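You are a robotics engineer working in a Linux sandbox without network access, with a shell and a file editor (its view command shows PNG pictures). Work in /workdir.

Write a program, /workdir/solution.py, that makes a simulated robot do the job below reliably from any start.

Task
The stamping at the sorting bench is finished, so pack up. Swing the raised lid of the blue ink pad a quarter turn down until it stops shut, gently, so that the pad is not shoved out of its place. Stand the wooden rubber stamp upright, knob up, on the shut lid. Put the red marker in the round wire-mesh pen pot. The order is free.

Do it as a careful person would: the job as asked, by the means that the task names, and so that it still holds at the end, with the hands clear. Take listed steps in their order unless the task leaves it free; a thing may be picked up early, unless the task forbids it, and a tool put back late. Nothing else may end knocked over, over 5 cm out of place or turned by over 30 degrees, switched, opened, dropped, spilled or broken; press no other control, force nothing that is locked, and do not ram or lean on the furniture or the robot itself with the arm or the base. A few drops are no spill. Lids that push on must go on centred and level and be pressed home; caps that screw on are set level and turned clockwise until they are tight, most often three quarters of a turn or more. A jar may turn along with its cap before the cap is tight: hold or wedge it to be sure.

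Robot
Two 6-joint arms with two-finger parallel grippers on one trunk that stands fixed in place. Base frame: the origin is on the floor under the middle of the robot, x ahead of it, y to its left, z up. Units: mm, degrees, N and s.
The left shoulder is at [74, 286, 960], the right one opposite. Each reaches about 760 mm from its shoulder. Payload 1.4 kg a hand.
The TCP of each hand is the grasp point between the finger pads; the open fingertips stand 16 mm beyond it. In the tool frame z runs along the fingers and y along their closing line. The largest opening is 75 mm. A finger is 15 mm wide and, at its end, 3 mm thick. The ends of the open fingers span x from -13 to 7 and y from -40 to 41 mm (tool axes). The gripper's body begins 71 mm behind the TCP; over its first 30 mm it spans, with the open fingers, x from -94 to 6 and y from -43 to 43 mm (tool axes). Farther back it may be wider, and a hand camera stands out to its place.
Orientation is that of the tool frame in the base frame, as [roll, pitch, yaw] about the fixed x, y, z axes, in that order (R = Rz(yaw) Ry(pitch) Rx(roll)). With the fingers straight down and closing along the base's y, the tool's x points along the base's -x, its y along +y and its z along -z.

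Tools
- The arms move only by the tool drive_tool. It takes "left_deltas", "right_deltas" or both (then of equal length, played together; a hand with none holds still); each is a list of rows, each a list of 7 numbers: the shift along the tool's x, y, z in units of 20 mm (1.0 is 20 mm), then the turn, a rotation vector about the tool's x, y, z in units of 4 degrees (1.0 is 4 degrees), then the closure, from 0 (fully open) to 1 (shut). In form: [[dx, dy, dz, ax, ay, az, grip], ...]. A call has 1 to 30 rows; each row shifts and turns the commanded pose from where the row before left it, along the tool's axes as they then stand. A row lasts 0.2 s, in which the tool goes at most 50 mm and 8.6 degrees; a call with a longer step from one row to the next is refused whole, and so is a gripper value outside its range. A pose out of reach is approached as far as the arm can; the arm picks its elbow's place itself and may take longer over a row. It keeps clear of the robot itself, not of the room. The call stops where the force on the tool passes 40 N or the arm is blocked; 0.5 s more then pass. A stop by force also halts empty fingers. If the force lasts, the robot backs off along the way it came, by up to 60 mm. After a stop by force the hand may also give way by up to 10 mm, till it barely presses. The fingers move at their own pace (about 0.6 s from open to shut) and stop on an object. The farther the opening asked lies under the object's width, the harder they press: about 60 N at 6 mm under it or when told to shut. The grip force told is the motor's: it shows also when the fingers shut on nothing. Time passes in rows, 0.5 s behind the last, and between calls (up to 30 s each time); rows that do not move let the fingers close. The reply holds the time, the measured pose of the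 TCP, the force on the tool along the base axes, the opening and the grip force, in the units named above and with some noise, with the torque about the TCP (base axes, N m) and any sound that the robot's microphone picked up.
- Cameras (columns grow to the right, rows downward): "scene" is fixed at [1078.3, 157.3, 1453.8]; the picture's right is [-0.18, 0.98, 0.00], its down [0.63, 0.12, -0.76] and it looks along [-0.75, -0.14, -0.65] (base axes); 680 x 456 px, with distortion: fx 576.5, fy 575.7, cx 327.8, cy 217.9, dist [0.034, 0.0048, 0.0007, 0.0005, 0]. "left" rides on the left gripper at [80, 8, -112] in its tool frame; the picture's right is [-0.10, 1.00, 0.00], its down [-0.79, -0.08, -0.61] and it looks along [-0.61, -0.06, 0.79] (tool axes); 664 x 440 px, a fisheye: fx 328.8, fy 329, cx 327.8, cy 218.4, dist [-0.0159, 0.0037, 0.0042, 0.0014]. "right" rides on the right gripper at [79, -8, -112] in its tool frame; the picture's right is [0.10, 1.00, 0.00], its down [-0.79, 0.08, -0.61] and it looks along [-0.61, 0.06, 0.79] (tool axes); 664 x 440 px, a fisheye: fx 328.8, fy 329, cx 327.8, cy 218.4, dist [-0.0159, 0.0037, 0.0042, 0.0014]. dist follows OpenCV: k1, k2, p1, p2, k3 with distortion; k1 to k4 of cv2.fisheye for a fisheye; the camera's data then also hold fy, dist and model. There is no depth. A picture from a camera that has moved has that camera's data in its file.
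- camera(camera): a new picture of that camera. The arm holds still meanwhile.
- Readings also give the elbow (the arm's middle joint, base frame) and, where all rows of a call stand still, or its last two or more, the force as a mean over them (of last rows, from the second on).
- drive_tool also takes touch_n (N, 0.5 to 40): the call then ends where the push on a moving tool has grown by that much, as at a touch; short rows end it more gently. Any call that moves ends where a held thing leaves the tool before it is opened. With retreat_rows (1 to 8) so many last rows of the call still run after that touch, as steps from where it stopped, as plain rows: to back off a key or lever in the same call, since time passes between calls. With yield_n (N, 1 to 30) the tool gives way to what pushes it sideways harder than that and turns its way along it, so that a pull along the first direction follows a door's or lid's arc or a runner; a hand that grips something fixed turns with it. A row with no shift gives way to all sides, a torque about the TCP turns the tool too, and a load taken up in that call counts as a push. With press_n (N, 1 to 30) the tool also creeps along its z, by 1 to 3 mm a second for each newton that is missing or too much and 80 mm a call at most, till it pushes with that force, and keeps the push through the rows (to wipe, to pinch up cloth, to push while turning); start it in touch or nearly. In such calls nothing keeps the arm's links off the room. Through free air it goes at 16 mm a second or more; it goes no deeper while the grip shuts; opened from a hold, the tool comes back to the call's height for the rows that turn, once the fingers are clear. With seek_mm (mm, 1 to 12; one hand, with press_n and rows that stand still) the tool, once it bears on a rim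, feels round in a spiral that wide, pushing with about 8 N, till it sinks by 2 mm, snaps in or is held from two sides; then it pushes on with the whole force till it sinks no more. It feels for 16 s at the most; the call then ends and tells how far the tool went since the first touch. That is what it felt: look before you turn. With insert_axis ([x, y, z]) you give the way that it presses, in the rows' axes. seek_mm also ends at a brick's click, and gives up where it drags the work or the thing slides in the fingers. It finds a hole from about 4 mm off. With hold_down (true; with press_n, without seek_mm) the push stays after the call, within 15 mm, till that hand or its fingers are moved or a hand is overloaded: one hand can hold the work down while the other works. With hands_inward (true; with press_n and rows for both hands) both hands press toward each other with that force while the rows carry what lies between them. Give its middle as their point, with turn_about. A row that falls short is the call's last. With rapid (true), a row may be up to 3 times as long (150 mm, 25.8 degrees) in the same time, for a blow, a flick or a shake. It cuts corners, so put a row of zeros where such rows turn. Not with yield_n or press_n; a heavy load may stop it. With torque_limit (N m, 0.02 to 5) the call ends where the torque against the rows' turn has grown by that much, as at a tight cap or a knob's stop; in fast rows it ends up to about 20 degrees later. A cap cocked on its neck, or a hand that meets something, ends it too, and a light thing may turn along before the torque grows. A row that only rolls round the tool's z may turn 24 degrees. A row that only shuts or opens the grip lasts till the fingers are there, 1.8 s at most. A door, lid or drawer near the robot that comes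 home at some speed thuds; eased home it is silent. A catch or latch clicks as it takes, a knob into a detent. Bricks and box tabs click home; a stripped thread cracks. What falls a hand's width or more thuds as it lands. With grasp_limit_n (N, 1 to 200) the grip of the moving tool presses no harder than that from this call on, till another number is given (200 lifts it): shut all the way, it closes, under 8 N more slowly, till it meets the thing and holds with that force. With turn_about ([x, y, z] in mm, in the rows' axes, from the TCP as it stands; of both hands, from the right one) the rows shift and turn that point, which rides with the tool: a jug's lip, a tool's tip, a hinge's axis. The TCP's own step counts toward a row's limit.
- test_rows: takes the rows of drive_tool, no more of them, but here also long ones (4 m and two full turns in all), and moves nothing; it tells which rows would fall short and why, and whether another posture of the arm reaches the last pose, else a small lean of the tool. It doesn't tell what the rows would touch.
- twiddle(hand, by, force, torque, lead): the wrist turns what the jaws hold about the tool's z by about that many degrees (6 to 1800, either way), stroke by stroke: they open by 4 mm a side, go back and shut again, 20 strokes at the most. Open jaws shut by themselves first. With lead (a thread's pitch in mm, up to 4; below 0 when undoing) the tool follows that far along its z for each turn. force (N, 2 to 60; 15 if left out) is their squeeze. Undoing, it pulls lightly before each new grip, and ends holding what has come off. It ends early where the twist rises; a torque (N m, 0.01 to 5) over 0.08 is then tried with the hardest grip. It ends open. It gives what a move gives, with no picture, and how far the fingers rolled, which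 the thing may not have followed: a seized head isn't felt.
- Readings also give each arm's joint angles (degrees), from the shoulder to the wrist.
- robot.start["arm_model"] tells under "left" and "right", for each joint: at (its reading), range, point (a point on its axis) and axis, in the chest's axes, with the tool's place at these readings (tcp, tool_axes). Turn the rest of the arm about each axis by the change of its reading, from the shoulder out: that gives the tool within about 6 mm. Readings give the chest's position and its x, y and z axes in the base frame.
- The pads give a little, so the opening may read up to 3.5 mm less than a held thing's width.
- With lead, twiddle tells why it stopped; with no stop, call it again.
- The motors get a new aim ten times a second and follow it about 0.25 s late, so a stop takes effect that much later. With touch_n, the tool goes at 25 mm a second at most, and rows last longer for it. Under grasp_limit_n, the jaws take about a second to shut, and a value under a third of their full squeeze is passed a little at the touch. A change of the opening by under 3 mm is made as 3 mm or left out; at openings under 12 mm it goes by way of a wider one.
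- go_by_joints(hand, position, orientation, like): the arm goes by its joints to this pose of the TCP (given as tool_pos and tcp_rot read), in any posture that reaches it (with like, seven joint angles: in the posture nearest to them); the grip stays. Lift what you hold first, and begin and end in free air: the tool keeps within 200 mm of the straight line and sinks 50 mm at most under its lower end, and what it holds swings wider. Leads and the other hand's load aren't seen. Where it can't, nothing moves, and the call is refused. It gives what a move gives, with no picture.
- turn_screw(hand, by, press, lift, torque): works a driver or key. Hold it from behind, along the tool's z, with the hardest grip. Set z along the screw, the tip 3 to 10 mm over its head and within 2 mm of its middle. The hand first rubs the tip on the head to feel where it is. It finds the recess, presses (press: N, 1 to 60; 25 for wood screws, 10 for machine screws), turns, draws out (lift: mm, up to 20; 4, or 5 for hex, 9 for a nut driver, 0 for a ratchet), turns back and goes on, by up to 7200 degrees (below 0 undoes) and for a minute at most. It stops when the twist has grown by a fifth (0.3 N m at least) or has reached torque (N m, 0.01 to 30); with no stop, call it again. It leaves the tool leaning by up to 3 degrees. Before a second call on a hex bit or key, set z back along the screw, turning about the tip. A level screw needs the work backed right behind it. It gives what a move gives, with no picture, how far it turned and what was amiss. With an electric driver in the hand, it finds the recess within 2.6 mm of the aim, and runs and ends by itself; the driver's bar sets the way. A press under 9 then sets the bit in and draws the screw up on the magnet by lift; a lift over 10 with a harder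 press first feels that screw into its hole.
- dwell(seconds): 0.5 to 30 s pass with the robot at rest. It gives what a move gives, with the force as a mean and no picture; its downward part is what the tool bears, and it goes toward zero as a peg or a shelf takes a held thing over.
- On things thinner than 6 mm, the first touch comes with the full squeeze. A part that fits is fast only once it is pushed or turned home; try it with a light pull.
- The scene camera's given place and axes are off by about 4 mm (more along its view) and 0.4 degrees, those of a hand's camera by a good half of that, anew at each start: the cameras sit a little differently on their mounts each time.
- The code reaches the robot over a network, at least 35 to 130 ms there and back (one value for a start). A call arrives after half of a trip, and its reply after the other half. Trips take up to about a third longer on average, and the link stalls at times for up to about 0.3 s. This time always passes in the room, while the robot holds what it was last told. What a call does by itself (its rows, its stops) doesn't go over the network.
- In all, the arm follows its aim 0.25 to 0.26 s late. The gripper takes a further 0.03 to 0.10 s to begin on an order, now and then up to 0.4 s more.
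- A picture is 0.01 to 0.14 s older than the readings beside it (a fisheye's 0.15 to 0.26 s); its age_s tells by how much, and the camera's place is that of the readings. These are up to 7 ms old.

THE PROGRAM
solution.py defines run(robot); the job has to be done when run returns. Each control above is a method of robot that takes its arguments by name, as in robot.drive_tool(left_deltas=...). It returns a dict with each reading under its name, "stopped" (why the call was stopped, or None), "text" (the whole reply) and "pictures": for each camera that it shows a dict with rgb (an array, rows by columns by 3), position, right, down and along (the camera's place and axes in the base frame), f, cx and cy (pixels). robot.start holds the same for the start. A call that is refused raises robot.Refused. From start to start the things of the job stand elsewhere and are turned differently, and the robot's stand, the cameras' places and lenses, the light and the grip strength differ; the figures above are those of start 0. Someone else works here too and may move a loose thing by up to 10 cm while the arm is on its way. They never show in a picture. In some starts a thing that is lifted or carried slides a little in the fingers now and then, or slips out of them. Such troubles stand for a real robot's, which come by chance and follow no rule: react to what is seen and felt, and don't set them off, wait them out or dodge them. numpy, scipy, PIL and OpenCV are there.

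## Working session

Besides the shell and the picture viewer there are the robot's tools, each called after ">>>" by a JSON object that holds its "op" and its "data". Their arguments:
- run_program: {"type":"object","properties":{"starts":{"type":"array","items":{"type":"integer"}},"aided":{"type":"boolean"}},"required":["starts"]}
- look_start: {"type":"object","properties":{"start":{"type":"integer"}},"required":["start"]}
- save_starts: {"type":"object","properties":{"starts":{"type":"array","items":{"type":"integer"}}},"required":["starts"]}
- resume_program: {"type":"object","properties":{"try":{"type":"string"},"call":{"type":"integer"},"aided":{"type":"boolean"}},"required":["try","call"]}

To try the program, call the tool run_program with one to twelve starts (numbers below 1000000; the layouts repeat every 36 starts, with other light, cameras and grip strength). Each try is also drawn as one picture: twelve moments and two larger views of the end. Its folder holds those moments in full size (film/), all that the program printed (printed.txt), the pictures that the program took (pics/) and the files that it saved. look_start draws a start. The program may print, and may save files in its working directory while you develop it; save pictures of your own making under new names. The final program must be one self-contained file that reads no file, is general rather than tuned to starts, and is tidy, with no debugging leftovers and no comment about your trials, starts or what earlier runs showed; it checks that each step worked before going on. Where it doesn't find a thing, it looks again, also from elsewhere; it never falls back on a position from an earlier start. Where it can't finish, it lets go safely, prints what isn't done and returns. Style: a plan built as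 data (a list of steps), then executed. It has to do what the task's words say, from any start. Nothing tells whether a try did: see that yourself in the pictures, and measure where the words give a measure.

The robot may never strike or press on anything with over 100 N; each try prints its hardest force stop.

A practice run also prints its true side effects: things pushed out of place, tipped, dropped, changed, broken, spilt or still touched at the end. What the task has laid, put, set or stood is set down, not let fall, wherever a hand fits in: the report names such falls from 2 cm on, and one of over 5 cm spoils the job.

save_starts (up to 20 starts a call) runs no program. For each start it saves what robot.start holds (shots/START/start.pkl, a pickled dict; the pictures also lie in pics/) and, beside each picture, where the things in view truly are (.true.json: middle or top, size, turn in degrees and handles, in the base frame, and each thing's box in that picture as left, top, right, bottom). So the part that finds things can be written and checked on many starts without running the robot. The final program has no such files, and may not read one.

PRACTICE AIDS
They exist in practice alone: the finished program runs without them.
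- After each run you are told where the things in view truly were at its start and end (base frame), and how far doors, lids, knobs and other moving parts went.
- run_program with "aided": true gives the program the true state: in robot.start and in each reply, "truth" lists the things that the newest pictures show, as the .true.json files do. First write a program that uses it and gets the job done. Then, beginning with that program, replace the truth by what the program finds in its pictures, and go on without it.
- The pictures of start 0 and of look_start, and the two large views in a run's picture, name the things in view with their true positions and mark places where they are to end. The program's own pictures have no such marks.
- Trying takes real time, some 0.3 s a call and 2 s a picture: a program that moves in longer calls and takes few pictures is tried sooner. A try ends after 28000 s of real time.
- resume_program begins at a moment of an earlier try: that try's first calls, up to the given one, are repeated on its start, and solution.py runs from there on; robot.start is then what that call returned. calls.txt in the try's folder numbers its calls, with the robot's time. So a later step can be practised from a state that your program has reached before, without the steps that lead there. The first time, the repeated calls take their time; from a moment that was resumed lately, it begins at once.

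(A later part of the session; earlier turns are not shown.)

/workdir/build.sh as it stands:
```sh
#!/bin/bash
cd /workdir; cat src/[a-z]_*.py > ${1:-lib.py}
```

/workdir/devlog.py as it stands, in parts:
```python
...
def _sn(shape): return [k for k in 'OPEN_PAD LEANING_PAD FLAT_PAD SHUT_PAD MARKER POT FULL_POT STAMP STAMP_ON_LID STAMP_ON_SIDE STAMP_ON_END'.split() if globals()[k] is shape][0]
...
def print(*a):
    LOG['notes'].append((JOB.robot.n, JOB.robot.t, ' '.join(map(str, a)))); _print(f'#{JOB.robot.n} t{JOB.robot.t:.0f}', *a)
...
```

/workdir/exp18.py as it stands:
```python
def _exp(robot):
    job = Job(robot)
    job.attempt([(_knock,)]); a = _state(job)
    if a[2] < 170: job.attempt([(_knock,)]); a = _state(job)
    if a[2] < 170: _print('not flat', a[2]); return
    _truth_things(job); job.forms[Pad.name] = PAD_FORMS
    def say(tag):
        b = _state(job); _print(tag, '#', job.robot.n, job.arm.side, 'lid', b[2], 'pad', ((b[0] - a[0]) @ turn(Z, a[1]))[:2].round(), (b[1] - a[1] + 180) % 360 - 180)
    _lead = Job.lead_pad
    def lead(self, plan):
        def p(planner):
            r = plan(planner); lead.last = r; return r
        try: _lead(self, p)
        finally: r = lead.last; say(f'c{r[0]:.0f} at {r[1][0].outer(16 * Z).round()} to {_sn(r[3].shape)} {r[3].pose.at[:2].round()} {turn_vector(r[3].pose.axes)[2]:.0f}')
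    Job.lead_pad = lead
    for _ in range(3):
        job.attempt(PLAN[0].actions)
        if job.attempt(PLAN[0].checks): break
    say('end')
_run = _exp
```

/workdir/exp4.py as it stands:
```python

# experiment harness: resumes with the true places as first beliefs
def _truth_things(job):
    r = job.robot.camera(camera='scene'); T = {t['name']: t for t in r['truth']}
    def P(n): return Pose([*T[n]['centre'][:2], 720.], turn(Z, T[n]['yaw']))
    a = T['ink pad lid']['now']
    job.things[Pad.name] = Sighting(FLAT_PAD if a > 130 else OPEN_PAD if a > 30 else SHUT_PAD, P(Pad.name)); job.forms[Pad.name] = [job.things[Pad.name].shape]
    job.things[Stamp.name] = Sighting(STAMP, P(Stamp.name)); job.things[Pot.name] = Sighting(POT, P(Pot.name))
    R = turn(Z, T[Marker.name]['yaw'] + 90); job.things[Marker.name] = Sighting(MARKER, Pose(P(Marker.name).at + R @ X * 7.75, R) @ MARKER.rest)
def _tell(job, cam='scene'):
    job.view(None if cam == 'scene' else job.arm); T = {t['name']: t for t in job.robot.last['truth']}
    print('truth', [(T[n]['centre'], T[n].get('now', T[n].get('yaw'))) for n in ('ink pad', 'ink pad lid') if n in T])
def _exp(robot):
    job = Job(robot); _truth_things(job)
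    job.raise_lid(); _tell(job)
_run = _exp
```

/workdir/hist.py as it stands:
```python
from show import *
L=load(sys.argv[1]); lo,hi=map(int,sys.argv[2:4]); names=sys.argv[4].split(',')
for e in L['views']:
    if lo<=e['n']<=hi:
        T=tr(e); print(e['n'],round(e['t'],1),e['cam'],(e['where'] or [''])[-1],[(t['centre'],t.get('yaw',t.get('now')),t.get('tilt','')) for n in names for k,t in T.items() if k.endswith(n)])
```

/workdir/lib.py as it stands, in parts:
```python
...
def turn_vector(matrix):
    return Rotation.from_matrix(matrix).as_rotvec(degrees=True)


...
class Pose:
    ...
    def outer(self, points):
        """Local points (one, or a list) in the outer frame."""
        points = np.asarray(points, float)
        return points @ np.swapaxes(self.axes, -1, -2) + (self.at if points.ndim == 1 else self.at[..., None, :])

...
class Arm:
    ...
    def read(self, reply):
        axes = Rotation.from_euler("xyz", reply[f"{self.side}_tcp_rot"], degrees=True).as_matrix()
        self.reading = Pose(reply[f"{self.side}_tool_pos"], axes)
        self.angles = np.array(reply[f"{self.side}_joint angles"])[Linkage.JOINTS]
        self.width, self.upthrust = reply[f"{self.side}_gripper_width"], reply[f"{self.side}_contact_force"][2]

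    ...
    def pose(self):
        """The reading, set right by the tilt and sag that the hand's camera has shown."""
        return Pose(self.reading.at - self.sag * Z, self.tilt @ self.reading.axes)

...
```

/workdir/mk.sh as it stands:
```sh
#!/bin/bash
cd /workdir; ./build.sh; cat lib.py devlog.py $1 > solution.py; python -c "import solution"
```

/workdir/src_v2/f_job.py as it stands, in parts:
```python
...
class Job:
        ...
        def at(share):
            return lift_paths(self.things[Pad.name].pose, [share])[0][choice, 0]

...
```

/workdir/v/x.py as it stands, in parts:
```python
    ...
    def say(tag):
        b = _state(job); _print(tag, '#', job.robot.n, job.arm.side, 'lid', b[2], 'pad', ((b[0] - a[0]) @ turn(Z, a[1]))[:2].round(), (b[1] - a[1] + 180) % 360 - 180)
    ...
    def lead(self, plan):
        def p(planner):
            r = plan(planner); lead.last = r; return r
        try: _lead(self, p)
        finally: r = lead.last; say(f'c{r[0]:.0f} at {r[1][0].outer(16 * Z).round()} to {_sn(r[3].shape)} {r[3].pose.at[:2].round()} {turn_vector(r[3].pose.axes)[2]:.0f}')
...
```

>>> {"op": "run_program", "data": {"starts": [0,5,7,21,10,23], "aided": true}}

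```text
start 0: the program ran to its end; ended at 392 s after 183 calls; force stops 0; side effects: none; picture: runs/085_start0/film.png
truly, at the start (base frame, mm): ink pad lid middle [424.0, -157.0, 764.0], turned to 85.0 degrees (shut 0.0, open 180.0); rubber stamp middle [567.0, -231.0, 759.0], turned 124.0 degrees; ink pad middle [463.0, -162.0, 726.0], turned 83.0 degrees; red marker middle [565.0, 55.0, 727.0], turned -90.0 degrees; pen pot middle [427.0, 309.0, 769.0], turned -148.0 degrees
truly, at the end (base frame, mm): ink pad lid middle [472.0, -164.0, 733.0], turned to -0.0 degrees (shut 0.0, open 180.0); rubber stamp middle [567.0, -231.0, 759.0], turned 124.0 degrees; ink pad middle [472.0, -164.0, 726.0], turned 83.0 degrees; red marker middle [565.0, 55.0, 727.0], turned -90.0 degrees; pen pot middle [427.0, 309.0, 769.0], turned -148.0 degrees; marker cap middle [631.0, 55.0, 727.0], turned -90.0 degrees; oblong clear tub middle [799.0, -9.0, 754.0], turned -92.0 degrees
truly, parts that move: ink pad lid turns from 0 (shut) to 180 (open) degrees: 85 at the start, -0 to 180 on the way, -0 at the end
c171 at [ 34. 106.   3.] to FLAT_PAD [ 0. 40.] 0 # 40 left lid 180.0 pad [-0. 35.] -3.0
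c36 at [  0. 106.   6.] to OPEN_PAD [0. 0.] 50 # 67 left lid 180.0 pad [ 2. 42.] 0.0
#67 t144 setback: the fingertips did not find the bench beside the ink pad
#72 t154 setback: the lid is not seen to be shut
c55 at [54. 82.  6.] to OPEN_PAD [0. 0.] -80 # 85 right lid 180.0 pad [ 5. 28.] -2.0
#85 t200 setback: the ink pad has been moved
#90 t213 setback: the lid is not seen to be shut
c42 at [  0. 106.   6.] to OPEN_PAD [0. 0.] 50 # 123 left lid 85.4 pad [-3. 24.] 36.0
c0 at [ 0. 35. 65.] to OPEN_PAD [-12. -22.] -37 # 149 right lid 78.0 pad [-2. -6.] 0.0
end # 176 right lid -0.0 pad [ -1. -10.] 0.0

start 5: the program ran to its end; ended at 213 s after 102 calls; force stops 0; side effects: none; picture: runs/085_start5/film.png
truly, at the start (base frame, mm): ink pad lid middle [490.0, -53.0, 764.0], turned to 85.0 degrees (shut 0.0, open 180.0); rubber stamp middle [374.0, -112.0, 759.0], turned 70.0 degrees; ink pad middle [527.0, -40.0, 726.0], turned 109.0 degrees; red marker middle [515.0, 55.0, 727.0], turned -90.0 degrees; pen pot middle [574.0, 161.0, 769.0], turned 133.0 degrees; marker cap middle [581.0, 55.0, 727.0], turned -90.0 degrees
truly, at the end (base frame, mm): ink pad lid middle [535.0, -50.0, 733.0], turned to -0.0 degrees (shut 0.0, open 180.0); rubber stamp middle [374.0, -112.0, 759.0], turned 70.0 degrees; ink pad middle [535.0, -50.0, 726.0], turned 109.0 degrees; red marker middle [515.0, 55.0, 727.0], turned -90.0 degrees; pen pot middle [574.0, 161.0, 769.0], turned 133.0 degrees; marker cap middle [581.0, 55.0, 727.0], turned -90.0 degrees; oblong clear tub middle [749.0, -9.0, 754.0], turned -92.0 degrees; oblong transfer offcut middle [750.0, -277.0, 725.0], its own corners [[735.0, -252.0, 724.0], [737.0, -304.0, 724.0],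 [765.0, -303.0, 724.0], [763.0, -251.0, 724.0]], 100% lying open; cut-out transfer middle [773.0, -261.0, 725.0], its own corners [[746.0, -236.0, 724.0], [747.0, -285.0, 726.0], [799.0, -267.0, 724.0], [799.0, -254.0, 724.0]], 100% lying open; yellow paper scrap middle [795.0, 172.0, 724.0], its own corners [[786.0, 176.0, 724.0], [793.0, 163.0, 724.0], [803.0, 169.0, 724.0], [796.0, 182.0, 724.0]], 100% lying open; pointed transfer offcut middle [786.0, -311.0, 724.0], its own corners [[771.0, -301.0, 724.0], [771.0, -301.0, 724.0], [797.0, -323.0, 724.0], [800.0, -302.0, 724.0]], 100% lying open; yellow paper scrap middle [831.0, 158.0, 724.0], its own corners [[828.0, 167.0, 724.0], [823.0, 153.0, 724.0], [834.0, 149.0, 724.0], [839.0, 163.0, 724.0]], 100% lying open; peach lid middle [742.0, 278.0, 732.0], turned -90.0 degrees; small blue button middle [872.0, 142.0, 729.0], turned -37.0 degrees; coral bowl middle [914.0, -161.0, 763.0], turned -90.0 degrees; low clear tub middle [924.0, -4.0, 750.0], turned -90.0 degrees
truly, parts that move: ink pad lid turns from 0 (shut) to 180 (open) degrees: 85 at the start, -0 to 180 on the way, -0 at the end
c35 at [ 34. 106.   5.] to OPEN_PAD [0. 0.] 40 # 40 left lid 91.6 pad [-11.  -6.] 32.0
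c2 at [30. 35. 68.] to OPEN_PAD [11. -3.] -32 # 71 left lid 88.5 pad [-11.  -6.] 0.0
end # 98 right lid -0.0 pad [-12.  -5.] 0.0

start 7: the program ran to its end; ended at 208 s after 88 calls; force stops 0; side effects: none; picture: runs/085_start7/film.png
truly, at the start (base frame, mm): ink pad lid middle [457.0, -124.0, 764.0], turned to 85.0 degrees (shut 0.0, open 180.0); rubber stamp middle [328.0, -165.0, 759.0], turned 150.0 degrees; ink pad middle [418.0, -126.0, 726.0], turned -87.0 degrees; red marker middle [465.0, 5.0, 727.0], turned -90.0 degrees; pen pot middle [500.0, 90.0, 769.0], turned 180.0 degrees; marker cap middle [531.0, 5.0, 727.0], turned -90.0 degrees
truly, at the end (base frame, mm): ink pad lid middle [434.0, -221.0, 733.0], turned to -0.0 degrees (shut 0.0, open 180.0); rubber stamp middle [328.0, -165.0, 759.0], turned 150.0 degrees; ink pad middle [434.0, -221.0, 726.0], turned -70.0 degrees; red marker middle [465.0, 5.0, 727.0], turned -90.0 degrees; pen pot middle [500.0, 90.0, 769.0], turned 180.0 degrees; marker cap middle [531.0, 5.0, 727.0], turned -90.0 degrees; oblong transfer offcut middle [700.0, -327.0, 725.0], its own corners [[685.0, -302.0, 724.0], [687.0, -354.0, 724.0], [715.0, -353.0, 724.0], [713.0, -301.0, 724.0]], 100% lying open; oblong clear tub middle [699.0, -59.0, 754.0], turned -92.0 degrees; blank grey slip middle [693.0, -543.0, 731.0], its own corners [[681.0, -516.0, 730.0], [684.0, -571.0, 730.0], [705.0, -570.0, 730.0], [702.0, -515.0, 729.0]], 100% lying open
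truly, parts that move: ink pad lid turns from 0 (shut) to 180 (open) degrees: 85 at the start, -0 to 180 on the way, -0 at the end; large catalogue cover turns from 0 (shut) to 178 (open) degrees: -0 at the start, -0 to -0 on the way, -0 at the end
c60 at [ 34. 106.   2.] to OPEN_PAD [0. 0.] 30 # 45 right lid 82.0 pad [  1. -12.] 24.0
#45 t115 setback: the right arm stopped short: stopped in row 2 (right hand): the held thing left the tool; the commanded pose is now the measured one
#50 t126 setback: the ink pad is not as it was thought to be
c0 at [ 0. 35. 65.] to OPEN_PAD [ 4. 12.] -24 # 74 right lid -0.0 pad [1. 9.] 1.0
#79 t192 setback: the ink pad is not as it was thought to be
end # 83 right lid -0.0 pad [1. 9.] 1.0

start 21: the program ran to its end; ended at 154 s after 69 calls; force stops 0; side effects: none; picture: runs/085_start21/film.png
truly, at the start (base frame, mm): ink pad lid middle [560.0, -74.0, 764.0], turned to 85.0 degrees (shut 0.0, open 180.0); rubber stamp middle [536.0, -239.0, 759.0], turned -96.0 degrees; ink pad middle [584.0, -43.0, 726.0], turned 142.0 degrees; red marker middle [565.0, 55.0, 727.0], turned -90.0 degrees; pen pot middle [476.0, 330.0, 769.0], turned -85.0 degrees; marker cap middle [631.0, 55.0, 727.0], turned -90.0 degrees
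truly, at the end (base frame, mm): ink pad lid middle [583.0, -47.0, 733.0], turned to -0.0 degrees (shut 0.0, open 180.0); rubber stamp middle [536.0, -239.0, 759.0], turned -96.0 degrees; ink pad middle [583.0, -47.0, 726.0], turned 140.0 degrees; red marker middle [565.0, 55.0, 727.0], turned -90.0 degrees; pen pot middle [476.0, 330.0, 769.0], turned -85.0 degrees; marker cap middle [631.0, 55.0, 727.0], turned -90.0 degrees; oblong clear tub middle [799.0, -9.0, 754.0], turned -92.0 degrees; oblong transfer offcut middle [800.0, -277.0, 725.0], its own corners [[785.0, -252.0, 724.0], [787.0, -304.0, 724.0], [815.0, -303.0, 724.0], [813.0, -251.0, 724.0]], 100% lying open; cut-out transfer middle [824.0, -261.0, 725.0], its own corners [[797.0, -236.0, 724.0], [797.0, -285.0, 726.0], [849.0, -267.0, 724.0], [849.0, -254.0, 724.0]], 100% lying open; pointed transfer offcut middle [836.0, -311.0, 724.0], its own corners [[821.0, -301.0, 724.0], [821.0, -301.0, 724.0], [847.0, -323.0, 724.0], [850.0, -302.0, 724.0]], 100% lying open; yellow paper scrap middle [844.0, 172.0, 724.0], its own corners [[836.0, 176.0, 724.0], [843.0, 163.0, 724.0], [853.0, 169.0, 724.0], [846.0, 182.0, 724.0]], 100% lying open; coral bowl middle [964.0, -161.0, 763.0], turned -90.0 degrees; yellow paper scrap middle [881.0, 158.0, 724.0], its own corners [[878.0, 167.0, 724.0], [873.0, 153.0, 724.0], [884.0, 149.0, 724.0], [889.0, 163.0, 724.0]], 100% lying open
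truly, parts that move: ink pad lid turns from 0 (shut) to 180 (open) degrees: 85 at the start, -0 to 180 on the way, -0 at the end
c10 at [ 34. 106.   6.] to OPEN_PAD [0. 0.] 0 # 38 left lid 85.2 pad [-3.  2.] -3.0
end # 66 right lid -0.0 pad [-2.  2.] -2.0

start 10: the program ran to its end; ended at 268 s after 119 calls; force stops 0; side effects: ink pad was pushed out of place; picture: runs/085_start10/film.png
truly, at the start (base frame, mm): ink pad lid middle [557.0, -147.0, 764.0], turned to 85.0 degrees (shut 0.0, open 180.0); rubber stamp middle [438.0, -238.0, 759.0], turned -116.0 degrees; ink pad middle [596.0, -149.0, 726.0], turned 86.0 degrees; red marker middle [614.0, -45.0, 727.0], turned -90.0 degrees; pen pot middle [471.0, 187.0, 769.0], turned 58.0 degrees
truly, at the end (base frame, mm): ink pad lid middle [474.0, -190.0, 733.0], turned to 163.7 degrees (shut 0.0, open 180.0); rubber stamp middle [437.0, -243.0, 759.0], turned -119.0 degrees; ink pad middle [538.0, -154.0, 726.0], turned 120.0 degrees; red marker middle [615.0, -39.0, 727.0], turned -90.0 degrees; pen pot middle [473.0, 210.0, 769.0], turned 60.0 degrees; marker cap middle [682.0, -39.0, 727.0], turned -90.0 degrees
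truly, parts that move: ink pad lid turns from 0 (shut) to 180 (open) degrees: 85 at the start, 85 to 180 on the way, 163.7 at the end
c243 at [ 34. 106.   6.] to FLAT_PAD [ 0. 40.] 40 # 39 left lid 180.0 pad [ 0. 40.] 38.0
c253 at [ 34. 106.   6.] to OPEN_PAD [0. 0.] 10 # 67 left lid 165.8 pad [-4. 47.] 36.0
#67 t154 setback: the left arm stopped short: stopped in row 26 (left hand): the held thing left the tool; the commanded pose is now the measured one
#72 t166 setback: the lid is not seen to be shut
c244 at [ 34. 106.   6.] to OPEN_PAD [0. 0.] 10 # 109 left lid 163.7 pad [-9. 57.] 34.0
Traceback (most recent call last):
  File "solution.py", line 1843, in lead
    try: _lead(self, p)
         ~~~~~^^^^^^^^^
  File "solution.py", line 1477, in lead_pad
    self.look(Pad.name)
    ~~~~~~~~~^^^^^^^^^^
  File "solution.py", line 1387, in look
    raise Setback(f"the {name} is not as it was thought to be")
<run_path>.Setback: the ink pad is not as it was thought to be

During handling of the above exception, another exception occurred:

Traceback (most recent call last):
  File "solution.py", line 1791, in run
    try: _run(_Spy(robot))
         ~~~~^^^^^^^^^^^^^
  File "solution.py", line 1847, in _exp
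    job.attempt(PLAN[0].actions)
    ~~~~~~~~~~~^^^^^^^^^^^^^^^^^
  File "solution.py", line 1673, in attempt
    if self.do(actions):
       ~~~~~~~^^^^^^^^^
  File "solution.py", line 1665, in do
    action(self, *arguments)
    ~~~~~~^^^^^^^^^^^^^^^^^^
  File "solution.py", line 1465, in restore_pad
    self.attempt([(Job.lead_pad, partial(Planner.move_pad_home, home=home))])
    ~~~~~~~~~~~~^^^^^^^^^^^^^^^^^^^^^^^^^^^^^^^^^^^^^^^^^^^^^^^^^^^^^^^^^^^^^
  File "solution.py", line 1673, in attempt
    if self.do(actions):
       ~~~~~~~^^^^^^^^^
  File "solution.py", line 1665, in do
    action(self, *arguments)
    ~~~~~~^^^^^^^^^^^^^^^^^^
  File "solution.py", line 1844, in lead
    finally: r = lead.last; say(f'c{r[0]:.0f} at {r[1][0].outer(16 * Z).round()} to {_sn(r[3].shape)} {r[3].pose.at[:2].round()} {turn_vector(r[3].pose.axes)[2]:.0f}')
                                                  ~^^^
IndexError: tuple index out of range

start 23: the program ran to its end; ended at 118 s after 47 calls; force stops 0; side effects: ink pad was pushed out of place; picture: runs/085_start23/film.png
truly, at the start (base frame, mm): ink pad lid middle [567.0, -233.0, 764.0], turned to 85.0 degrees (shut 0.0, open 180.0); rubber stamp middle [388.0, -290.0, 759.0], turned 69.0 degrees; ink pad middle [528.0, -233.0, 726.0], turned -90.0 degrees; red marker middle [565.0, 5.0, 727.0], turned -90.0 degrees; pen pot middle [422.0, 99.0, 769.0], turned 52.0 degrees
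truly, at the end (base frame, mm): ink pad lid middle [600.0, -187.0, 723.0], turned to 180.0 degrees (shut 0.0, open 180.0); rubber stamp middle [388.0, -290.0, 759.0], turned 69.0 degrees; ink pad middle [543.0, -233.0, 726.0], turned -51.0 degrees; red marker middle [565.0, 5.0, 727.0], turned -90.0 degrees; pen pot middle [422.0, 99.0, 769.0], turned 52.0 degrees; marker cap middle [631.0, 5.0, 727.0], turned -90.0 degrees; oblong clear tub middle [799.0, -59.0, 754.0], turned -92.0 degrees; oblong transfer offcut middle [800.0, -327.0, 725.0], its own corners [[785.0, -302.0, 724.0], [787.0, -354.0, 724.0], [815.0, -353.0, 724.0], [813.0, -301.0, 724.0]], 100% lying open; cut-out transfer middle [823.0, -311.0, 725.0], its own corners [[796.0, -286.0, 724.0], [797.0, -335.0, 726.0], [849.0, -317.0, 724.0], [849.0, -304.0, 724.0]], 100% lying open; yellow paper scrap middle [845.0, 122.0, 724.0], its own corners [[836.0, 126.0, 724.0], [843.0, 113.0, 724.0], [853.0, 119.0, 724.0], [846.0, 132.0, 724.0]], 100% lying open; pointed transfer offcut middle [836.0, -361.0, 724.0], its own corners [[821.0, -351.0, 724.0], [821.0, -351.0, 724.0], [847.0, -373.0, 724.0], [850.0, -352.0, 724.0]], 100% lying open; yellow paper scrap middle [881.0, 108.0, 724.0], its own corners [[878.0, 117.0, 724.0], [873.0, 103.0, 724.0], [884.0, 99.0, 724.0], [889.0, 113.0, 724.0]], 100% lying open; peach lid middle [792.0, 228.0, 732.0], turned -90.0 degrees
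truly, parts that move: ink pad lid turns from 0 (shut) to 180 (open) degrees: 85 at the start, 85 to 180 on the way, 180 at the end
c46 at [-54.  82.   4.] to FLAT_PAD [0. 0.] 40 # 39 right lid 180.0 pad [ 0. 14.] 39.0
Traceback (most recent call last):
  File "solution.py", line 1843, in lead
    try: _lead(self, p)
         ~~~~~^^^^^^^^^
  File "solution.py", line 1478, in lead_pad
    way, opening, goal = cheapest([plan(self.planner())], "take hold of the lid")
                         ~~~~~~~~^^^^^^^^^^^^^^^^^^^^^^^^^^^^^^^^^^^^^^^^^^^^^^^^
  File "solution.py", line 956, in cheapest
    raise Setback(f"there is no free way to {what}")
<run_path>.Setback: there is no free way to take hold of the lid

During handling of the above exception, another exception occurred:

Traceback (most recent call last):
  File "solution.py", line 1791, in run
    try: _run(_Spy(robot))
         ~~~~^^^^^^^^^^^^^
  File "solution.py", line 1847, in _exp
    job.attempt(PLAN[0].actions)
    ~~~~~~~~~~~^^^^^^^^^^^^^^^^^
  File "solution.py", line 1673, in attempt
    if self.do(actions):
       ~~~~~~~^^^^^^^^^
  File "solution.py", line 1665, in do
    action(self, *arguments)
    ~~~~~~^^^^^^^^^^^^^^^^^^
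  File "solution.py", line 1458, in raise_lid
    self.lead_pad(partial(plan, home=self.pad_home()))
    ~~~~~~~~~~~~~^^^^^^^^^^^^^^^^^^^^^^^^^^^^^^^^^^^^^
  File "solution.py", line 1844, in lead
    finally: r = lead.last; say(f'c{r[0]:.0f} at {r[1][0].outer(16 * Z).round()} to {_sn(r[3].shape)} {r[3].pose.at[:2].round()} {turn_vector(r[3].pose.axes)[2]:.0f}')
                                                  ~^^^
IndexError: tuple index out of range
```

```bash
cd /workdir; python3 - <<'E'
s=open('exp18.py').read()
s=s.replace("finally: r = lead.last; say(f'c{r[0]:.0f} at {r[1][0].outer(16 * Z).round()} to {_sn(r[3].shape)} {r[3].pose.at[:2].round()} {turn_vector(r[3].pose.axes)[2]:.0f}')","finally: r = lead.last; say(f'c{r[0]:.0f} at {r[1][0].outer(16 * Z).round()} to {_sn(r[3].shape)} {r[3].pose.at[:2].round()} {turn_vector(r[3].pose.axes)[2]:.0f}' if len(r) > 1 else 'no plan')")
open('exp18.py','w').write(s)
E
cat exp4.py exp12.py exp18.py > v/x.py; ./mk.sh v/x.py; cat t_pinch11.py
```

```text
from t_pinch import *
def two(k):
    s=scene(k)
    if not s: return
    W,A=s; p=now=W[Pad.name].pose; t=time.time(); d=[]
    for f in [Planner.raise_or_slide,Planner.raise_lid]+3*[Planner.move_pad_home]:
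        home=now.inverse()@p; flat=W[Pad.name].shape is FLAT_PAD
        if flat!=(f is not Planner.move_pad_home) or not flat and astray(home)<IN_PLACE: continue
        b=best_of(f(Planner(a,W),home) for a in A)
        if b[0]>=BARRED: d.append('barred'); break
        g=b[3]; now=now@g.pose; W[Pad.name]=g._replace(pose=now); d.append(f'{b[0]:.0f}{"F" if g.shape is FLAT_PAD else "O"}({g.pose.at[0]:.0f},{g.pose.at[1]:.0f},{turn_vector(g.pose.axes)[2]:.0f})')
    ok=W[Pad.name].shape is OPEN_PAD and astray(now.inverse()@p)<41
    return (len(d),ok),f'{k} {p.at[:2].round()} {heading_of(p.axes[:,1]):.0f} {" ".join(d)} {time.time()-t:.0f}s {"ok" if ok else "FAIL"}'
if __name__=='__main__':
    R=[]
    with mp.Pool(2) as p:
        for s in p.imap(two,eval(sys.argv[1])):
            if s:
                R.append(s[0])
                if s[0][0]>2 or not s[0][1] or 'barred' in s[1] or 'F(' in s[1]: print(s[1],flush=True)
    R=np.array(R); print(len(R),R[:,1].mean(),np.bincount(R[:,0]))
```

>>> {"op": "run_program", "data": {"starts": [23,18,12,28], "aided": true}}

```text
start 23: the program ran to its end; ended at 273 s after 121 calls; force stops 0; side effects: none; picture: runs/086_start23/film.png
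truly, at the start (base frame, mm): ink pad lid middle [567.0, -233.0, 764.0], turned to 85.0 degrees (shut 0.0, open 180.0); rubber stamp middle [388.0, -290.0, 759.0], turned 69.0 degrees; ink pad middle [528.0, -233.0, 726.0], turned -90.0 degrees; red marker middle [565.0, 5.0, 727.0], turned -90.0 degrees; pen pot middle [422.0, 99.0, 769.0], turned 52.0 degrees
truly, at the end (base frame, mm): ink pad lid middle [539.0, -164.0, 733.0], turned to -0.0 degrees (shut 0.0, open 180.0); rubber stamp middle [388.0, -290.0, 759.0], turned 69.0 degrees; ink pad middle [539.0, -164.0, 726.0], turned -98.0 degrees; red marker middle [565.0, 5.0, 727.0], turned -90.0 degrees; pen pot middle [422.0, 99.0, 769.0], turned 52.0 degrees; marker cap middle [631.0, 5.0, 727.0], turned -90.0 degrees; oblong clear tub middle [799.0, -59.0, 754.0], turned -92.0 degrees; oblong transfer offcut middle [800.0, -327.0, 725.0], its own corners [[785.0, -302.0, 724.0], [787.0, -354.0, 724.0], [815.0, -353.0, 724.0], [813.0, -301.0, 724.0]], 100% lying open; cut-out transfer middle [823.0, -311.0, 725.0], its own corners [[796.0, -286.0, 724.0], [797.0, -335.0, 726.0], [849.0, -317.0, 724.0], [849.0, -304.0, 724.0]], 100% lying open; pointed transfer offcut middle [836.0, -361.0, 724.0], its own corners [[821.0, -351.0, 724.0], [821.0, -351.0, 724.0], [847.0, -373.0, 724.0], [850.0, -352.0, 724.0]], 100% lying open
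truly, parts that move: ink pad lid turns from 0 (shut) to 180 (open) degrees: 85 at the start, -0 to 180 on the way, -0 at the end; large catalogue cover turns from 0 (shut) to 178 (open) degrees: -0 at the start, -0 to -0 on the way, -0 at the end
c57 at [-54.  82.   6.] to FLAT_PAD [0. 0.] -40 # 38 right lid 180.0 pad [-5. -2.] -39.0
c30 at [  0. 106.   3.] to OPEN_PAD [0. 0.] 0 # 67 right lid 87.0 pad [-14.   1.] -41.0
c1 at [ 0. 35. 69.] to OPEN_PAD [12.  8.] 42 # 91 right lid 78.1 pad [-4.  3.] 2.0
end # 116 right lid -0.0 pad [-7.  9.] 2.0

start 18: the program ran to its end; ended at 231 s after 100 calls; force stops 0; side effects: none; picture: runs/086_start18/film.png
truly, at the start (base frame, mm): ink pad lid middle [468.0, -172.0, 764.0], turned to 85.0 degrees (shut 0.0, open 180.0); rubber stamp middle [332.0, -325.0, 759.0], turned -75.0 degrees; ink pad middle [429.0, -174.0, 726.0], turned -87.0 degrees; red marker middle [465.0, 5.0, 727.0], turned -90.0 degrees; pen pot middle [350.0, 139.0, 769.0], turned -155.0 degrees; marker cap middle [531.0, 5.0, 727.0], turned -90.0 degrees
truly, at the end (base frame, mm): ink pad lid middle [432.0, -173.0, 733.0], turned to -0.0 degrees (shut 0.0, open 180.0); rubber stamp middle [332.0, -325.0, 759.0], turned -75.0 degrees; ink pad middle [432.0, -173.0, 726.0], turned -87.0 degrees; red marker middle [465.0, 5.0, 727.0], turned -90.0 degrees; pen pot middle [350.0, 139.0, 769.0], turned -155.0 degrees; marker cap middle [531.0, 5.0, 727.0], turned -90.0 degrees; oblong clear tub middle [699.0, -59.0, 754.0], turned -92.0 degrees; oblong transfer offcut middle [700.0, -327.0, 725.0], its own corners [[685.0, -302.0, 724.0], [687.0, -354.0, 724.0], [715.0, -353.0, 724.0], [713.0, -301.0, 724.0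]], 100% lying open; cut-out transfer middle [723.0, -311.0, 725.0], its own corners [[696.0, -286.0, 724.0], [697.0, -335.0, 726.0], [749.0, -317.0, 724.0], [749.0, -304.0, 724.0]], 100% lying open; pointed transfer offcut middle [736.0, -361.0, 724.0], its own corners [[721.0, -351.0, 724.0], [721.0, -351.0, 724.0], [747.0, -373.0, 724.0], [750.0, -352.0, 724.0]], 100% lying open; coral bowl middle [864.0, -211.0, 763.0], turned -90.0 degrees
truly, parts that move: ink pad lid turns from 0 (shut) to 180 (open) degrees: 85 at the start, -0 to 180 on the way, -0 at the end
c37 at [-34. 106.   1.] to OPEN_PAD [0. 0.] -30 # 43 right lid 83.6 pad [ 5. -5.] -26.0
c0 at [ 0. 35. 66.] to OPEN_PAD [-5. -0.] 26 # 66 right lid 74.0 pad [-1.  3.] 0.0
end # 96 right lid -0.0 pad [-1.  2.] 0.0

start 12: the program ran to its end; ended at 188 s after 95 calls; force stops 0; side effects: none; picture: runs/086_start12/film.png
truly, at the start (base frame, mm): ink pad lid middle [595.0, -142.0, 764.0], turned to 85.0 degrees (shut 0.0, open 180.0); rubber stamp middle [469.0, -380.0, 759.0], turned -21.0 degrees; ink pad middle [607.0, -105.0, 726.0], turned 161.0 degrees; red marker middle [565.0, 5.0, 727.0], turned -90.0 degrees; pen pot middle [434.0, 108.0, 769.0], turned 10.0 degrees
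truly, at the end (base frame, mm): ink pad lid middle [621.0, -102.0, 733.0], turned to -0.0 degrees (shut 0.0, open 180.0); rubber stamp middle [469.0, -380.0, 759.0], turned -21.0 degrees; ink pad middle [621.0, -102.0, 726.0], turned 163.0 degrees; red marker middle [565.0, 5.0, 727.0], turned -90.0 degrees; pen pot middle [434.0, 108.0, 769.0], turned 10.0 degrees; marker cap middle [631.0, 5.0, 727.0], turned -90.0 degrees; oblong clear tub middle [799.0, -59.0, 754.0], turned -92.0 degrees; oblong transfer offcut middle [800.0, -327.0, 725.0], its own corners [[785.0, -302.0, 724.0], [787.0, -354.0, 724.0], [815.0, -353.0, 724.0], [813.0, -301.0, 724.0]], 100% lying open; cut-out transfer middle [823.0, -311.0, 725.0], its own corners [[796.0, -286.0, 724.0], [797.0, -335.0, 726.0], [849.0, -317.0, 724.0], [849.0, -304.0, 724.0]], 100% lying open; pointed transfer offcut middle [836.0, -361.0, 724.0], its own corners [[821.0, -351.0, 724.0], [821.0, -351.0, 724.0], [847.0, -373.0, 724.0], [850.0, -352.0, 724.0]], 100% lying open
truly, parts that move: ink pad lid turns from 0 (shut) to 180 (open) degrees: 85 at the start, -0 to 180 on the way, -0 at the end
c32 at [-34. 106.   5.] to OPEN_PAD [0. 0.] 40 # 39 right lid 93.0 pad [-9. -2.] 37.0
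c2 at [30. 35. 68.] to OPEN_PAD [ 9. -5.] -36 # 65 right lid 90.9 pad [-11.  -7.] 2.0
end # 91 right lid -0.0 pad [-12.  -8.] 2.0

start 28: the program ran to its end; ended at 292 s after 153 calls; force stops 0; side effects: none; picture: runs/086_start28/film.png
truly, at the start (base frame, mm): ink pad lid middle [645.0, -215.0, 764.0], turned to 86.2 degrees (shut 0.0, open 180.0); rubber stamp middle [531.0, -203.0, 759.0], turned 162.0 degrees; ink pad middle [642.0, -254.0, 726.0], turned -5.0 degrees; red marker middle [565.0, 5.0, 727.0], turned -90.0 degrees; pen pot middle [578.0, 188.0, 769.0], turned 123.0 degrees
truly, at the end (base frame, mm): ink pad lid middle [639.0, -266.0, 733.0], turned to -0.0 degrees (shut 0.0, open 180.0); rubber stamp middle [531.0, -203.0, 759.0], turned 162.0 degrees; ink pad middle [639.0, -266.0, 726.0], turned 1.0 degrees; red marker middle [565.0, 5.0, 727.0], turned -90.0 degrees; pen pot middle [578.0, 188.0, 769.0], turned 123.0 degrees; marker cap middle [631.0, 5.0, 727.0], turned -90.0 degrees; oblong clear tub middle [799.0, -59.0, 754.0], turned -92.0 degrees; blank grey slip middle [793.0, -543.0, 731.0], its own corners [[781.0, -516.0, 730.0], [784.0, -571.0, 730.0], [805.0, -570.0, 730.0], [802.0, -515.0, 729.0]], 100% lying open
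truly, parts that move: ink pad lid turns from 0 (shut) to 180 (open) degrees: 86.2 at the start, -0 to 180 on the way, -0 at the end; large catalogue cover turns from 0 (shut) to 178 (open) degrees: -0 at the start, -0 to -0 on the way, -0 at the end
c11 at [-34. 106.   5.] to OPEN_PAD [0. 0.] -10 # 38 right lid 84.3 pad [4. 5.] 2.0
#67 t133 setback: the ink pad is not as it was thought to be
c36 at [-34. 106.   3.] to OPEN_PAD [0. 0.] -20 # 98 right lid 86.4 pad [-23. -60.] -15.0
c8 at [ 0. 35. 69.] to OPEN_PAD [ 7. 62.] 18 # 123 right lid 77.9 pad [  1. -14.] 2.0
end # 148 right lid -0.0 pad [  1. -14.] 2.0
```

```bash
cd /workdir; python3 hist.py 086:28 30 125 pad,lid | cut -c1-120 | awk 'NR==1 || $5$6$7$8$9$10$11$12$13!=p {print} {p=$5$6$7$8$9$10$11$12$13}'; python3 show.py 086:28 moves 38 100
```

```text
40 84.9 scene pad_home [([642.0, -247.0, 726.0], 1.0, 0), ([642.0, -208.0, 764.0], 84.3, '')]
64 129.2 scene glance [([611.0, -314.0, 726.0], -9.0, 0), ([623.0, -242.0, 723.0], 180.0, '')]
100 194.8 scene pad_home [([614.0, -312.0, 726.0], -16.0, 0), ([625.0, -274.0, 764.0], 86.4, '')]
125 239.2 scene pad_home [([639.0, -266.0, 726.0], 1.0, 0), ([638.0, -231.0, 764.0], 77.9, '')]
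38 79.0 r 8 raise_lid/lead_pad/withdraw [591.9, -246.6, 857.8] lag [0.6, 0.5, -4.7] 0.4 F [3, 0, -3] w 18.1  
39 84.9 r 25 do/retire/travel [234.7, -505.4, 1014.6] lag [1.1, 1.4, -2.8] 0.8 F [1, 0, -1] w 18.1  
41 91.8 r 23 shut_lid/face/travel [546.6, -267.1, 883.0] lag [-3.0, -2.9, 2.9] 0.7 F [-6, -2, 0] w 75.0  
44 97.8 r 2 shut_lid/face/travel [543.5, -256.2, 846.8] lag [2.2, -2.6, 7.4] 0.7 F [1, -1, 3] w 75.0  
47 102.2 r 4 shut_lid/travel/grip [542.7, -255.8, 845.8] lag [1.4, -2.2, 6.4] 0.6 F [0, -1, 1] w 0.0  
48 104.2 r 6 do/shut_lid/travel [641.0, -177.0, 840.2] lag [0.3, -2.2, 5.6] 0.5 F [-10, -3, -1] w 0.0  
51 109.8 r 5 shut_lid/settle/settle [643.6, -173.0, 788.0] lag [2.5, 0.5, 9.2] 0.9 F [0, -1, 2] w 0.0  
52 110.6 r 1 shut_lid/settle/settle [640.2, -174.4, 782.5] lag [2.0, 0.9, 7.2] 0.7 F [1, 1, 1] w 0.0  
55 121.9 r 28 attempt/do/shut_lid [642.4, -256.6, 755.9] lag [2.3, 1.2, 9.0] 0.5 F [0, 0, 2] w 0.0  
56 122.7 r 1 shut_lid/lower/lower [642.2, -257.1, 752.6] lag [2.6, 1.5, 10.0] 0.7 F [1, 1, 2] w 0.0  
57 123.5 r 1 shut_lid/lower/lower [642.2, -257.6, 749.0] lag [3.0, 1.5, 9.6] 0.6 F [-1, 1, 1] w 0.0  
58 124.2 r 1 shut_lid/lower/lower [642.4, -258.3, 745.8] lag [3.5, 1.1, 9.4] 0.7 F [0, 1, 2] w 0.0  
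59 125.0 r 1 shut_lid/lower/lower [642.0, -258.0, 743.9] lag [3.2, 1.4, 10.5] 0.8 F [1, 1, 2] w 0.0  
60 125.8 r 1 shut_lid/lower/lower [641.1, -257.7, 739.2] lag [2.3, 1.7, 8.8] 0.5 F [-4, -1, 3] w 0.0  
61 126.5 r 1 shut_lid/lower/lower [641.5, -258.5, 737.1] lag [2.7, 1.0, 9.7] 0.7 F [-2, 0, 3] w 0.0  
62 127.4 r 1 shut_lid/lower/lower [641.9, -258.1, 735.1] lag [3.1, 1.4, 10.7] 0.8 F [-10, -2, 5] w 0.0  
63 129.2 r 6 attempt/do/shut_lid [634.0, -259.0, 772.7] lag [-4.8, 0.5, -11.7] 1.3 F [3, 0, -2] w 0.0  
65 133.2 r 10 check_lid/overlook/travel [570.2, -241.0, 836.7] lag [-1.3, 0.0, -5.2] 0.8 F [-8, -2, 0] w 74.5  
69 143.3 r 18 do/retire/travel [233.3, -506.7, 1010.4] lag [-0.3, 0.1, -1.5] 0.7 F [-1, 2, -3] w 74.5  
71 149.7 r 18 lead_pad/face/travel [578.6, -242.4, 834.5] lag [0.5, -2.3, 4.2] 0.8 F [-13, -2, -1] w 74.5  
74 156.9 r 4 approach/travel/grip [579.1, -241.9, 834.8] lag [1.0, -1.8, 4.5] 0.8 F [-7, -1, -1] w 27.5  
75 158.3 r 3 lead_pad/approach/travel [593.8, -202.7, 784.2] lag [-2.9, 0.6, 5.7] 0.7 F [-11, -3, 1] w 27.5  
78 162.2 r 3 approach/settle/settle [602.2, -202.0, 758.4] lag [2.6, 2.0, 9.0] 0.7 F [8, 1, -1] w 27.5  
79 162.9 r 1 approach/settle/settle [593.9, -204.3, 748.5] lag [-0.2, 1.0, 2.0] 0.6 F [-9, -3, 2] w 27.5  
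80 163.7 r 1 approach/settle/settle [594.0, -204.2, 750.1] lag [-2.9, 0.0, -3.4] 0.8 F [-6, -2, -1] w 27.5  
81 164.5 r 1 approach/settle/settle [596.5, -203.5, 754.2] lag [-3.1, -0.2, -4.7] 1.0 F [-5, -2, 0] w 27.5  
84 168.4 r 2 approach/lower/lower [600.9, -203.3, 755.2] lag [1.4, 0.1, 4.3] 0.4 F [9, 1, 0] w 27.5  
85 169.3 r 2 approach/lower/lower [603.3, -201.7, 753.3] lag [3.7, 1.7, 10.3] 0.8 F [-7, -1, 3] w 27.5  
86 170.3 r 2 approach/lower/lower [600.5, -202.6, 741.9] lag [0.9, 0.9, 6.9] 0.2 F [-6, 0, 1] w 27.5  
87 171.1 r 1 approach/lower/lower [601.7, -202.3, 739.3] lag [4.0, 1.5, 8.8] 0.7 F [7, 2, 2] w 27.5  
88 171.8 r 1 approach/lower/lower [601.7, -202.5, 739.0] lag [4.0, 1.3, 12.1] 0.6 F [6, 2, 2] w 27.5  
89 172.6 r 1 approach/lower/lower [601.8, -202.0, 738.5] lag [4.1, 1.8, 15.1] 0.6 F [-1, -1, 4] w 27.5  
90 173.6 r 2 approach/lower/lower [601.8, -202.5, 739.3] lag [4.1, 1.3, 3.8] 0.6 F [1, 1, 2] w 27.5  
91 174.4 r 1 do/raise_lid/lead_pad [602.2, -202.4, 740.0] lag [0.4, 0.1, 0.7] 0.0 F [8, 2, -1] w 27.5  
92 176.7 r 2 raise_lid/lead_pad/grip [602.2, -202.3, 739.8] lag [0.4, 0.2, 0.5] 0.0 F [0, 0, 1] w 2.5  
93 182.5 r 26 do/raise_lid/lead_pad [601.6, -282.2, 791.7] lag [4.1, 0.5, 7.8] 1.0 F [1, 1, 2] w 2.7  
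94 183.5 r 2 do/raise_lid/lead_pad [601.9, -281.7, 792.0] lag [0.3, 0.6, 0.3] 0.1 F [2, -1, -2] w 2.7  
95 184.6 r 2 raise_lid/lead_pad/grip [601.9, -281.7, 792.2] lag [0.3, 0.6, 0.5] 0.2 F [2, -1, -1] w 17.8  
96 185.4 r 1 raise_lid/lead_pad/grip [601.9, -281.7, 792.2] lag [0.3, 0.6, 0.5] 0.2 F [2, 0, -1] w 17.8  
97 187.0 r 5 do/raise_lid/lead_pad [580.0, -300.9, 783.9] lag [0.4, 1.8, -7.9] 1.7 F [3, -1, -3] w 17.8  
98 189.1 r 8 raise_lid/lead_pad/withdraw [580.7, -302.0, 858.3] lag [1.0, 0.8, -5.5] 0.7 F [4, -1, -4] w 17.8  
99 194.8 r 24 do/retire/travel [235.1, -504.5, 1006.7] lag [1.5, 2.3, -3.4] 1.1 F [-2, 3, -4] w 17.8  
```

```bash
cd /workdir; ./build.sh; awk 'length>125 {print FILENAME": "FNR": "length}' lib.py | wc -l; awk '{ if (length>130) n130++; if (length>120) n120++ } END {print n120, n130, NR}' lib.py; python3 - <<'E'
import ast, collections
src=open('lib.py').read(); t=ast.parse(src)
use=collections.Counter()
for n in ast.walk(t):
    if isinstance(n,ast.Name) and isinstance(n.ctx,ast.Load): use[n.id]+=1
    if isinstance(n,ast.Attribute) and isinstance(n.ctx,ast.Load): use[n.attr]+=1
defs=set()
for n in ast.walk(t):
    if isinstance(n,(ast.FunctionDef,ast.ClassDef)): defs.add(n.name)
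    if isinstance(n,ast.Name) and isinstance(n.ctx,ast.Store): defs.add(n.id)
    if isinstance(n,ast.Attribute) and isinstance(n.ctx,ast.Store): defs.add(n.attr)
    if isinstance(n,ast.alias): defs.add(n.asname or n.name)
print('unused',[d for d in defs if not use[d] and not d.startswith('_')])
for f in ast.walk(t):
    if isinstance(f,ast.FunctionDef):
        loads={n.id for n in ast.walk(f) if isinstance(n,ast.Name) and isinstance(n.ctx,ast.Load)}
        st={n.id for n in ast.walk(f) if isinstance(n,ast.Name) and isinstance(n.ctx,ast.Store)}|{a.arg for a in f.args.args}
        u=st-loads-{'_','self'}
        if u: print(f.name,u)
E
awk 'length>120 {print FNR": "$0}' lib.py | wc -l
```

```text
16
49 5 1721
unused ['run', 'turn_onto']
outline {'eye'}
49
```

```bash
cd /workdir; for f in src/*; do awk -v f=$f 'length>120 {print f":"FNR":"$0}' $f; done | sed 's/^src\///'
```

```text
b_shapes.py:69:CROSSBEAM_TOP, CROSSBEAM_TINT = np.array(list(product([-40, 150], [-230, 230], [872])), float), np.array([1.04, 1, 0.95])
b_shapes.py:70:TRUNK = [CROSSBEAM, Post((0, 0, 0), 75, 810), Post((0, 0, 860), 40, 700), Post((60, 300, 860), 48, 130), Post((60, -300, 860), 48, 130)]
b_shapes.py:113:        faces = [(FELT, face[~hidden]), (HIDDEN, face[hidden]), (self.lid_colour, lid[::2])] if self.lid_angle else [(LID, lid)]
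b_shapes.py:136:    solids = [Box([-30, -15, 3], [30, 15, 16]), Ball(KNOB, KNOB_RADIUS), Ball(47 * Z, 11), Ball(36 * Z, 7), Ball(25 * Z, 8)]
b_shapes.py:192:        return Template(np.vstack([rim + across, rim - across, foot]), np.vstack([rim_tangents, rim_tangents, foot_tangents]),
b_shapes.py:193:                        *painted((GREY, rim[::max(1, len(rim) // 10)]), (GREY, ring(30, 2, 20)[0]), (CLOTH, ring(52, 0, 32)[0])))
b_shapes.py:200:STAMP_ON_SIDE, STAMP_ON_END = Stamp(Pose([0, 20, 16], turn(X, 90)), 0.39), Stamp(Pose([-20, 0, 35], turn(Y, 108.5)), 0.43)
c_view.py:51:    return [ramp(warm, 0.05, 0.15) * ramp(redness, -0.03, 0.01) * ramp(redness, 0.36, 0.26) * ramp(g - b, 0, 6) * ramp(r, 45, 75),
c_view.py:58:            tin * np.maximum(0.3 + 0.7 * ramp(blueness, 0.03, 0.15) * ramp(glow + 0.8 * blueness, 0.85, 1.1), 0.7 * glare),
c_view.py:245:        """Fit the thing at rest. A hand's camera is not quite where it is read, so its tilt and height are fitted too."""
c_view.py:261:        return Sighting(shape, Pose(tcp + (pose.at - tcp) @ tilt - best[5] * Z, tilt.T @ pose.axes), score, tilt.T, best[5])
c_view.py:271:        return sorted((new for new in found if np.hypot(*(new.place - middle)[:2]) < radius + 50), key=lambda new: -new.score)
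c_view.py:279:        return sorted((new for new in found if not any(new.is_part_of(flat) for flat in flats)), key=lambda new: -new.score)
c_view.py:286:        merits = [new.score + 0.3 if new.offset(old) < 25 else new.score * self.share_seen(new.shape, new.pose) for new in found]
c_view.py:306:        poses = Pose(pivot, turn(Y, swing)) @ grasped.shifted(np.outer(slide, along) + np.outer(shift, np.cross(Y, along)) - pivot)
c_view.py:307:        ends, flank = np.array([0, *Marker.BARREL, Marker.LENGTH]), (Marker.RADIUS - 0.5) * np.cross(Y, poses.axes[..., 2])
c_view.py:308:        x, _, z = np.moveaxis(poses.outer(np.outer(ends, Z))[:, :, None] + np.stack([flank, -flank], 1)[:, None] - eye, -1, 0)
c_view.py:330:        fits = [self.fit(shape, lambda p: hand @ slipped(p), doubt * boldness, doubt, reaches) for boldness in (0.5, 1, 2)]
d_arm.py:10:FINGER_BALLS = np.array([[2, 2, 11, 5], [-4, 2, 10, 5], [-3, 3, 0, 9], [-8, 4, -15, 14], [-7, 8, -34, 15], [-28, 6, -36, 13],
d_arm.py:15:FINGER_HULL = np.array([[9, -1, 18], [9, 5, 18], [-10, -1, 16], [8, 23, -55], [8, 25, -65], [8, -1, -65], [-60, -1, -65]], float)
d_arm.py:104:            allowed = self.forward(np.clip(self.inverse(poses)[0], self.range[:, 0] + margin, self.range[:, 1] - margin))[0]
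d_arm.py:113:        links = [points[..., i, :] * (1 - share) + points[..., i + 1, :] * share for i in (1, 2) for share in (0.2, 0.4, 0.6, 0.8, 1)]
d_arm.py:176:            rows = [[*step.at / 20, *turn_vector(step.axes) / 4, 1 - openings[i] / OPEN] for i, step in zip(batch, steps)]
d_arm.py:195:        sizes = np.maximum(np.linalg.norm(steps.at, axis=1) / speed, np.linalg.norm(turn_vector(steps.axes), axis=1) / 5)
d_arm.py:199:        marks = np.interp(clock[-1] * (time - 0.3 * np.sin(2 * np.pi * time) / (2 * np.pi)), clock, np.arange(len(clock)))
d_arm.py:225:        Where the hand stays so much behind its aim, take the pressure off and tell how much higher than foreseen that is."""
d_arm.py:250:        self.drive(Pose.join(*[self.aim] * (rows + 1)), [*np.linspace(self.opening, opening, rows + 1)[1:], opening], **options)
e_plan.py:95:        shunned = sum(price * (np.linalg.norm(poses.axes - axes, axis=(-2, -1)) < 0.45) for axes, price in self.arm.shunned)
e_plan.py:101:        gaps = [self.clearance(hand[:, :2 * TIP_BALLS], (*touching, *held)), self.clearance(hand[:, 2 * TIP_BALLS:], held),
e_plan.py:120:            across = linkage.forward(ends[0] + np.outer(shares, ends[1] - ends[0]))[0] if by_joints else a.toward(b, shares)
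e_plan.py:139:        cost = np.interp(seen.mean(1), [0, 0.6, 1], [25, 3.2, 0]) + (np.hypot(x, y) + z) / 100 + 3 * (1 - unit(sight)[:, 2])
e_plan.py:140:        cost += np.maximum(185 - np.linalg.norm(sight, axis=1), 0) / 25 + np.linalg.norm(poses.at - self.arm.pose.at, axis=1) / 500
e_plan.py:162:        Its cost, the path, the opening to begin with, and the goal. The path's end sinks, to bear the pad onto the bench."""
e_plan.py:166:        cost = cost + self.strain(pad @ paths[0], opening, touching) + self.strain(pad @ paths[0].shifted(40 * Z), opening)
e_plan.py:169:        swept = [carried(pad @ frames, Pad.balls) for frames in (pads, pads @ with_lid(lid_angles) @ Pose(Pad.WIDTH * Y))]
e_plan.py:188:        leads = [self.lead(paths, cost + abs(swivel) / 5, 28.0, RAISE_ANGLES, Sighting(OPEN_PAD, slid(0, 0, swivel)), 15)
e_plan.py:198:        leads = [self.lead(paths[[0] * len(RAISE_ANGLES)], cost + separation(goal, ORIGIN) / 4, 28.0, 180, Sighting(FLAT_PAD, goal), 3)
e_plan.py:203:        """The best way to lead the pad by the top of its upright lid, which is leant forward so that it can't fall back."""
e_plan.py:261:    """Tool poses that take the shut fingertips over the back of the lid, for each stance and each of the lid's angles."""
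e_plan.py:326:    spots = np.array([origin.place] + [(a + b + c) / 3 for a, b, c in combinations_with_replacement(places, 3)]) * [1, 1, 0]
e_plan.py:333:# How a thing is taken and where it goes: how far up the hand's camera may gaze and still see that place, the openings to
e_plan.py:334:# take it (usually, and in a tight spot) and to let it go, its width in the grip, and how it may lie once it has been handled.
f_job.py:66:            near = Pose([*thing.place[:2], BENCH_Z + height], hand_axes(heading_of(thing.place - arm.base) + swing, pitch))
f_job.py:162:            close = old is not thing and np.linalg.norm(old.place - thing.place) < old.shape.span + thing.shape.span + 20
f_job.py:229:            if not self.pad_place or self.things[Pad.name].shape is not OPEN_PAD or astray(home := self.pad_home()) < IN_PLACE:
f_job.py:236:        way, _, _, arm = cheapest([(*plan(Planner(arm, self.things)), arm) for arm in self.arms], "take hold of the lid")
f_job.py:302:        choice, _, arm = cheapest([(*Planner(arm, self.things).carry(errand), arm) for arm in self.arms], f"take the {name}")
f_job.py:398:        """Its red barrel shows in the pot's mouth, and it is not lying beside the pot. It need not be looked for again."""
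f_job.py:477:RECOVERIES = 2 * [[(Job.withdraw,), (Job.deliver,)]] + 3 * [[(Job.withdraw,), (Job.put_back,)]] + [[(Job.put_down_here,)]]
```

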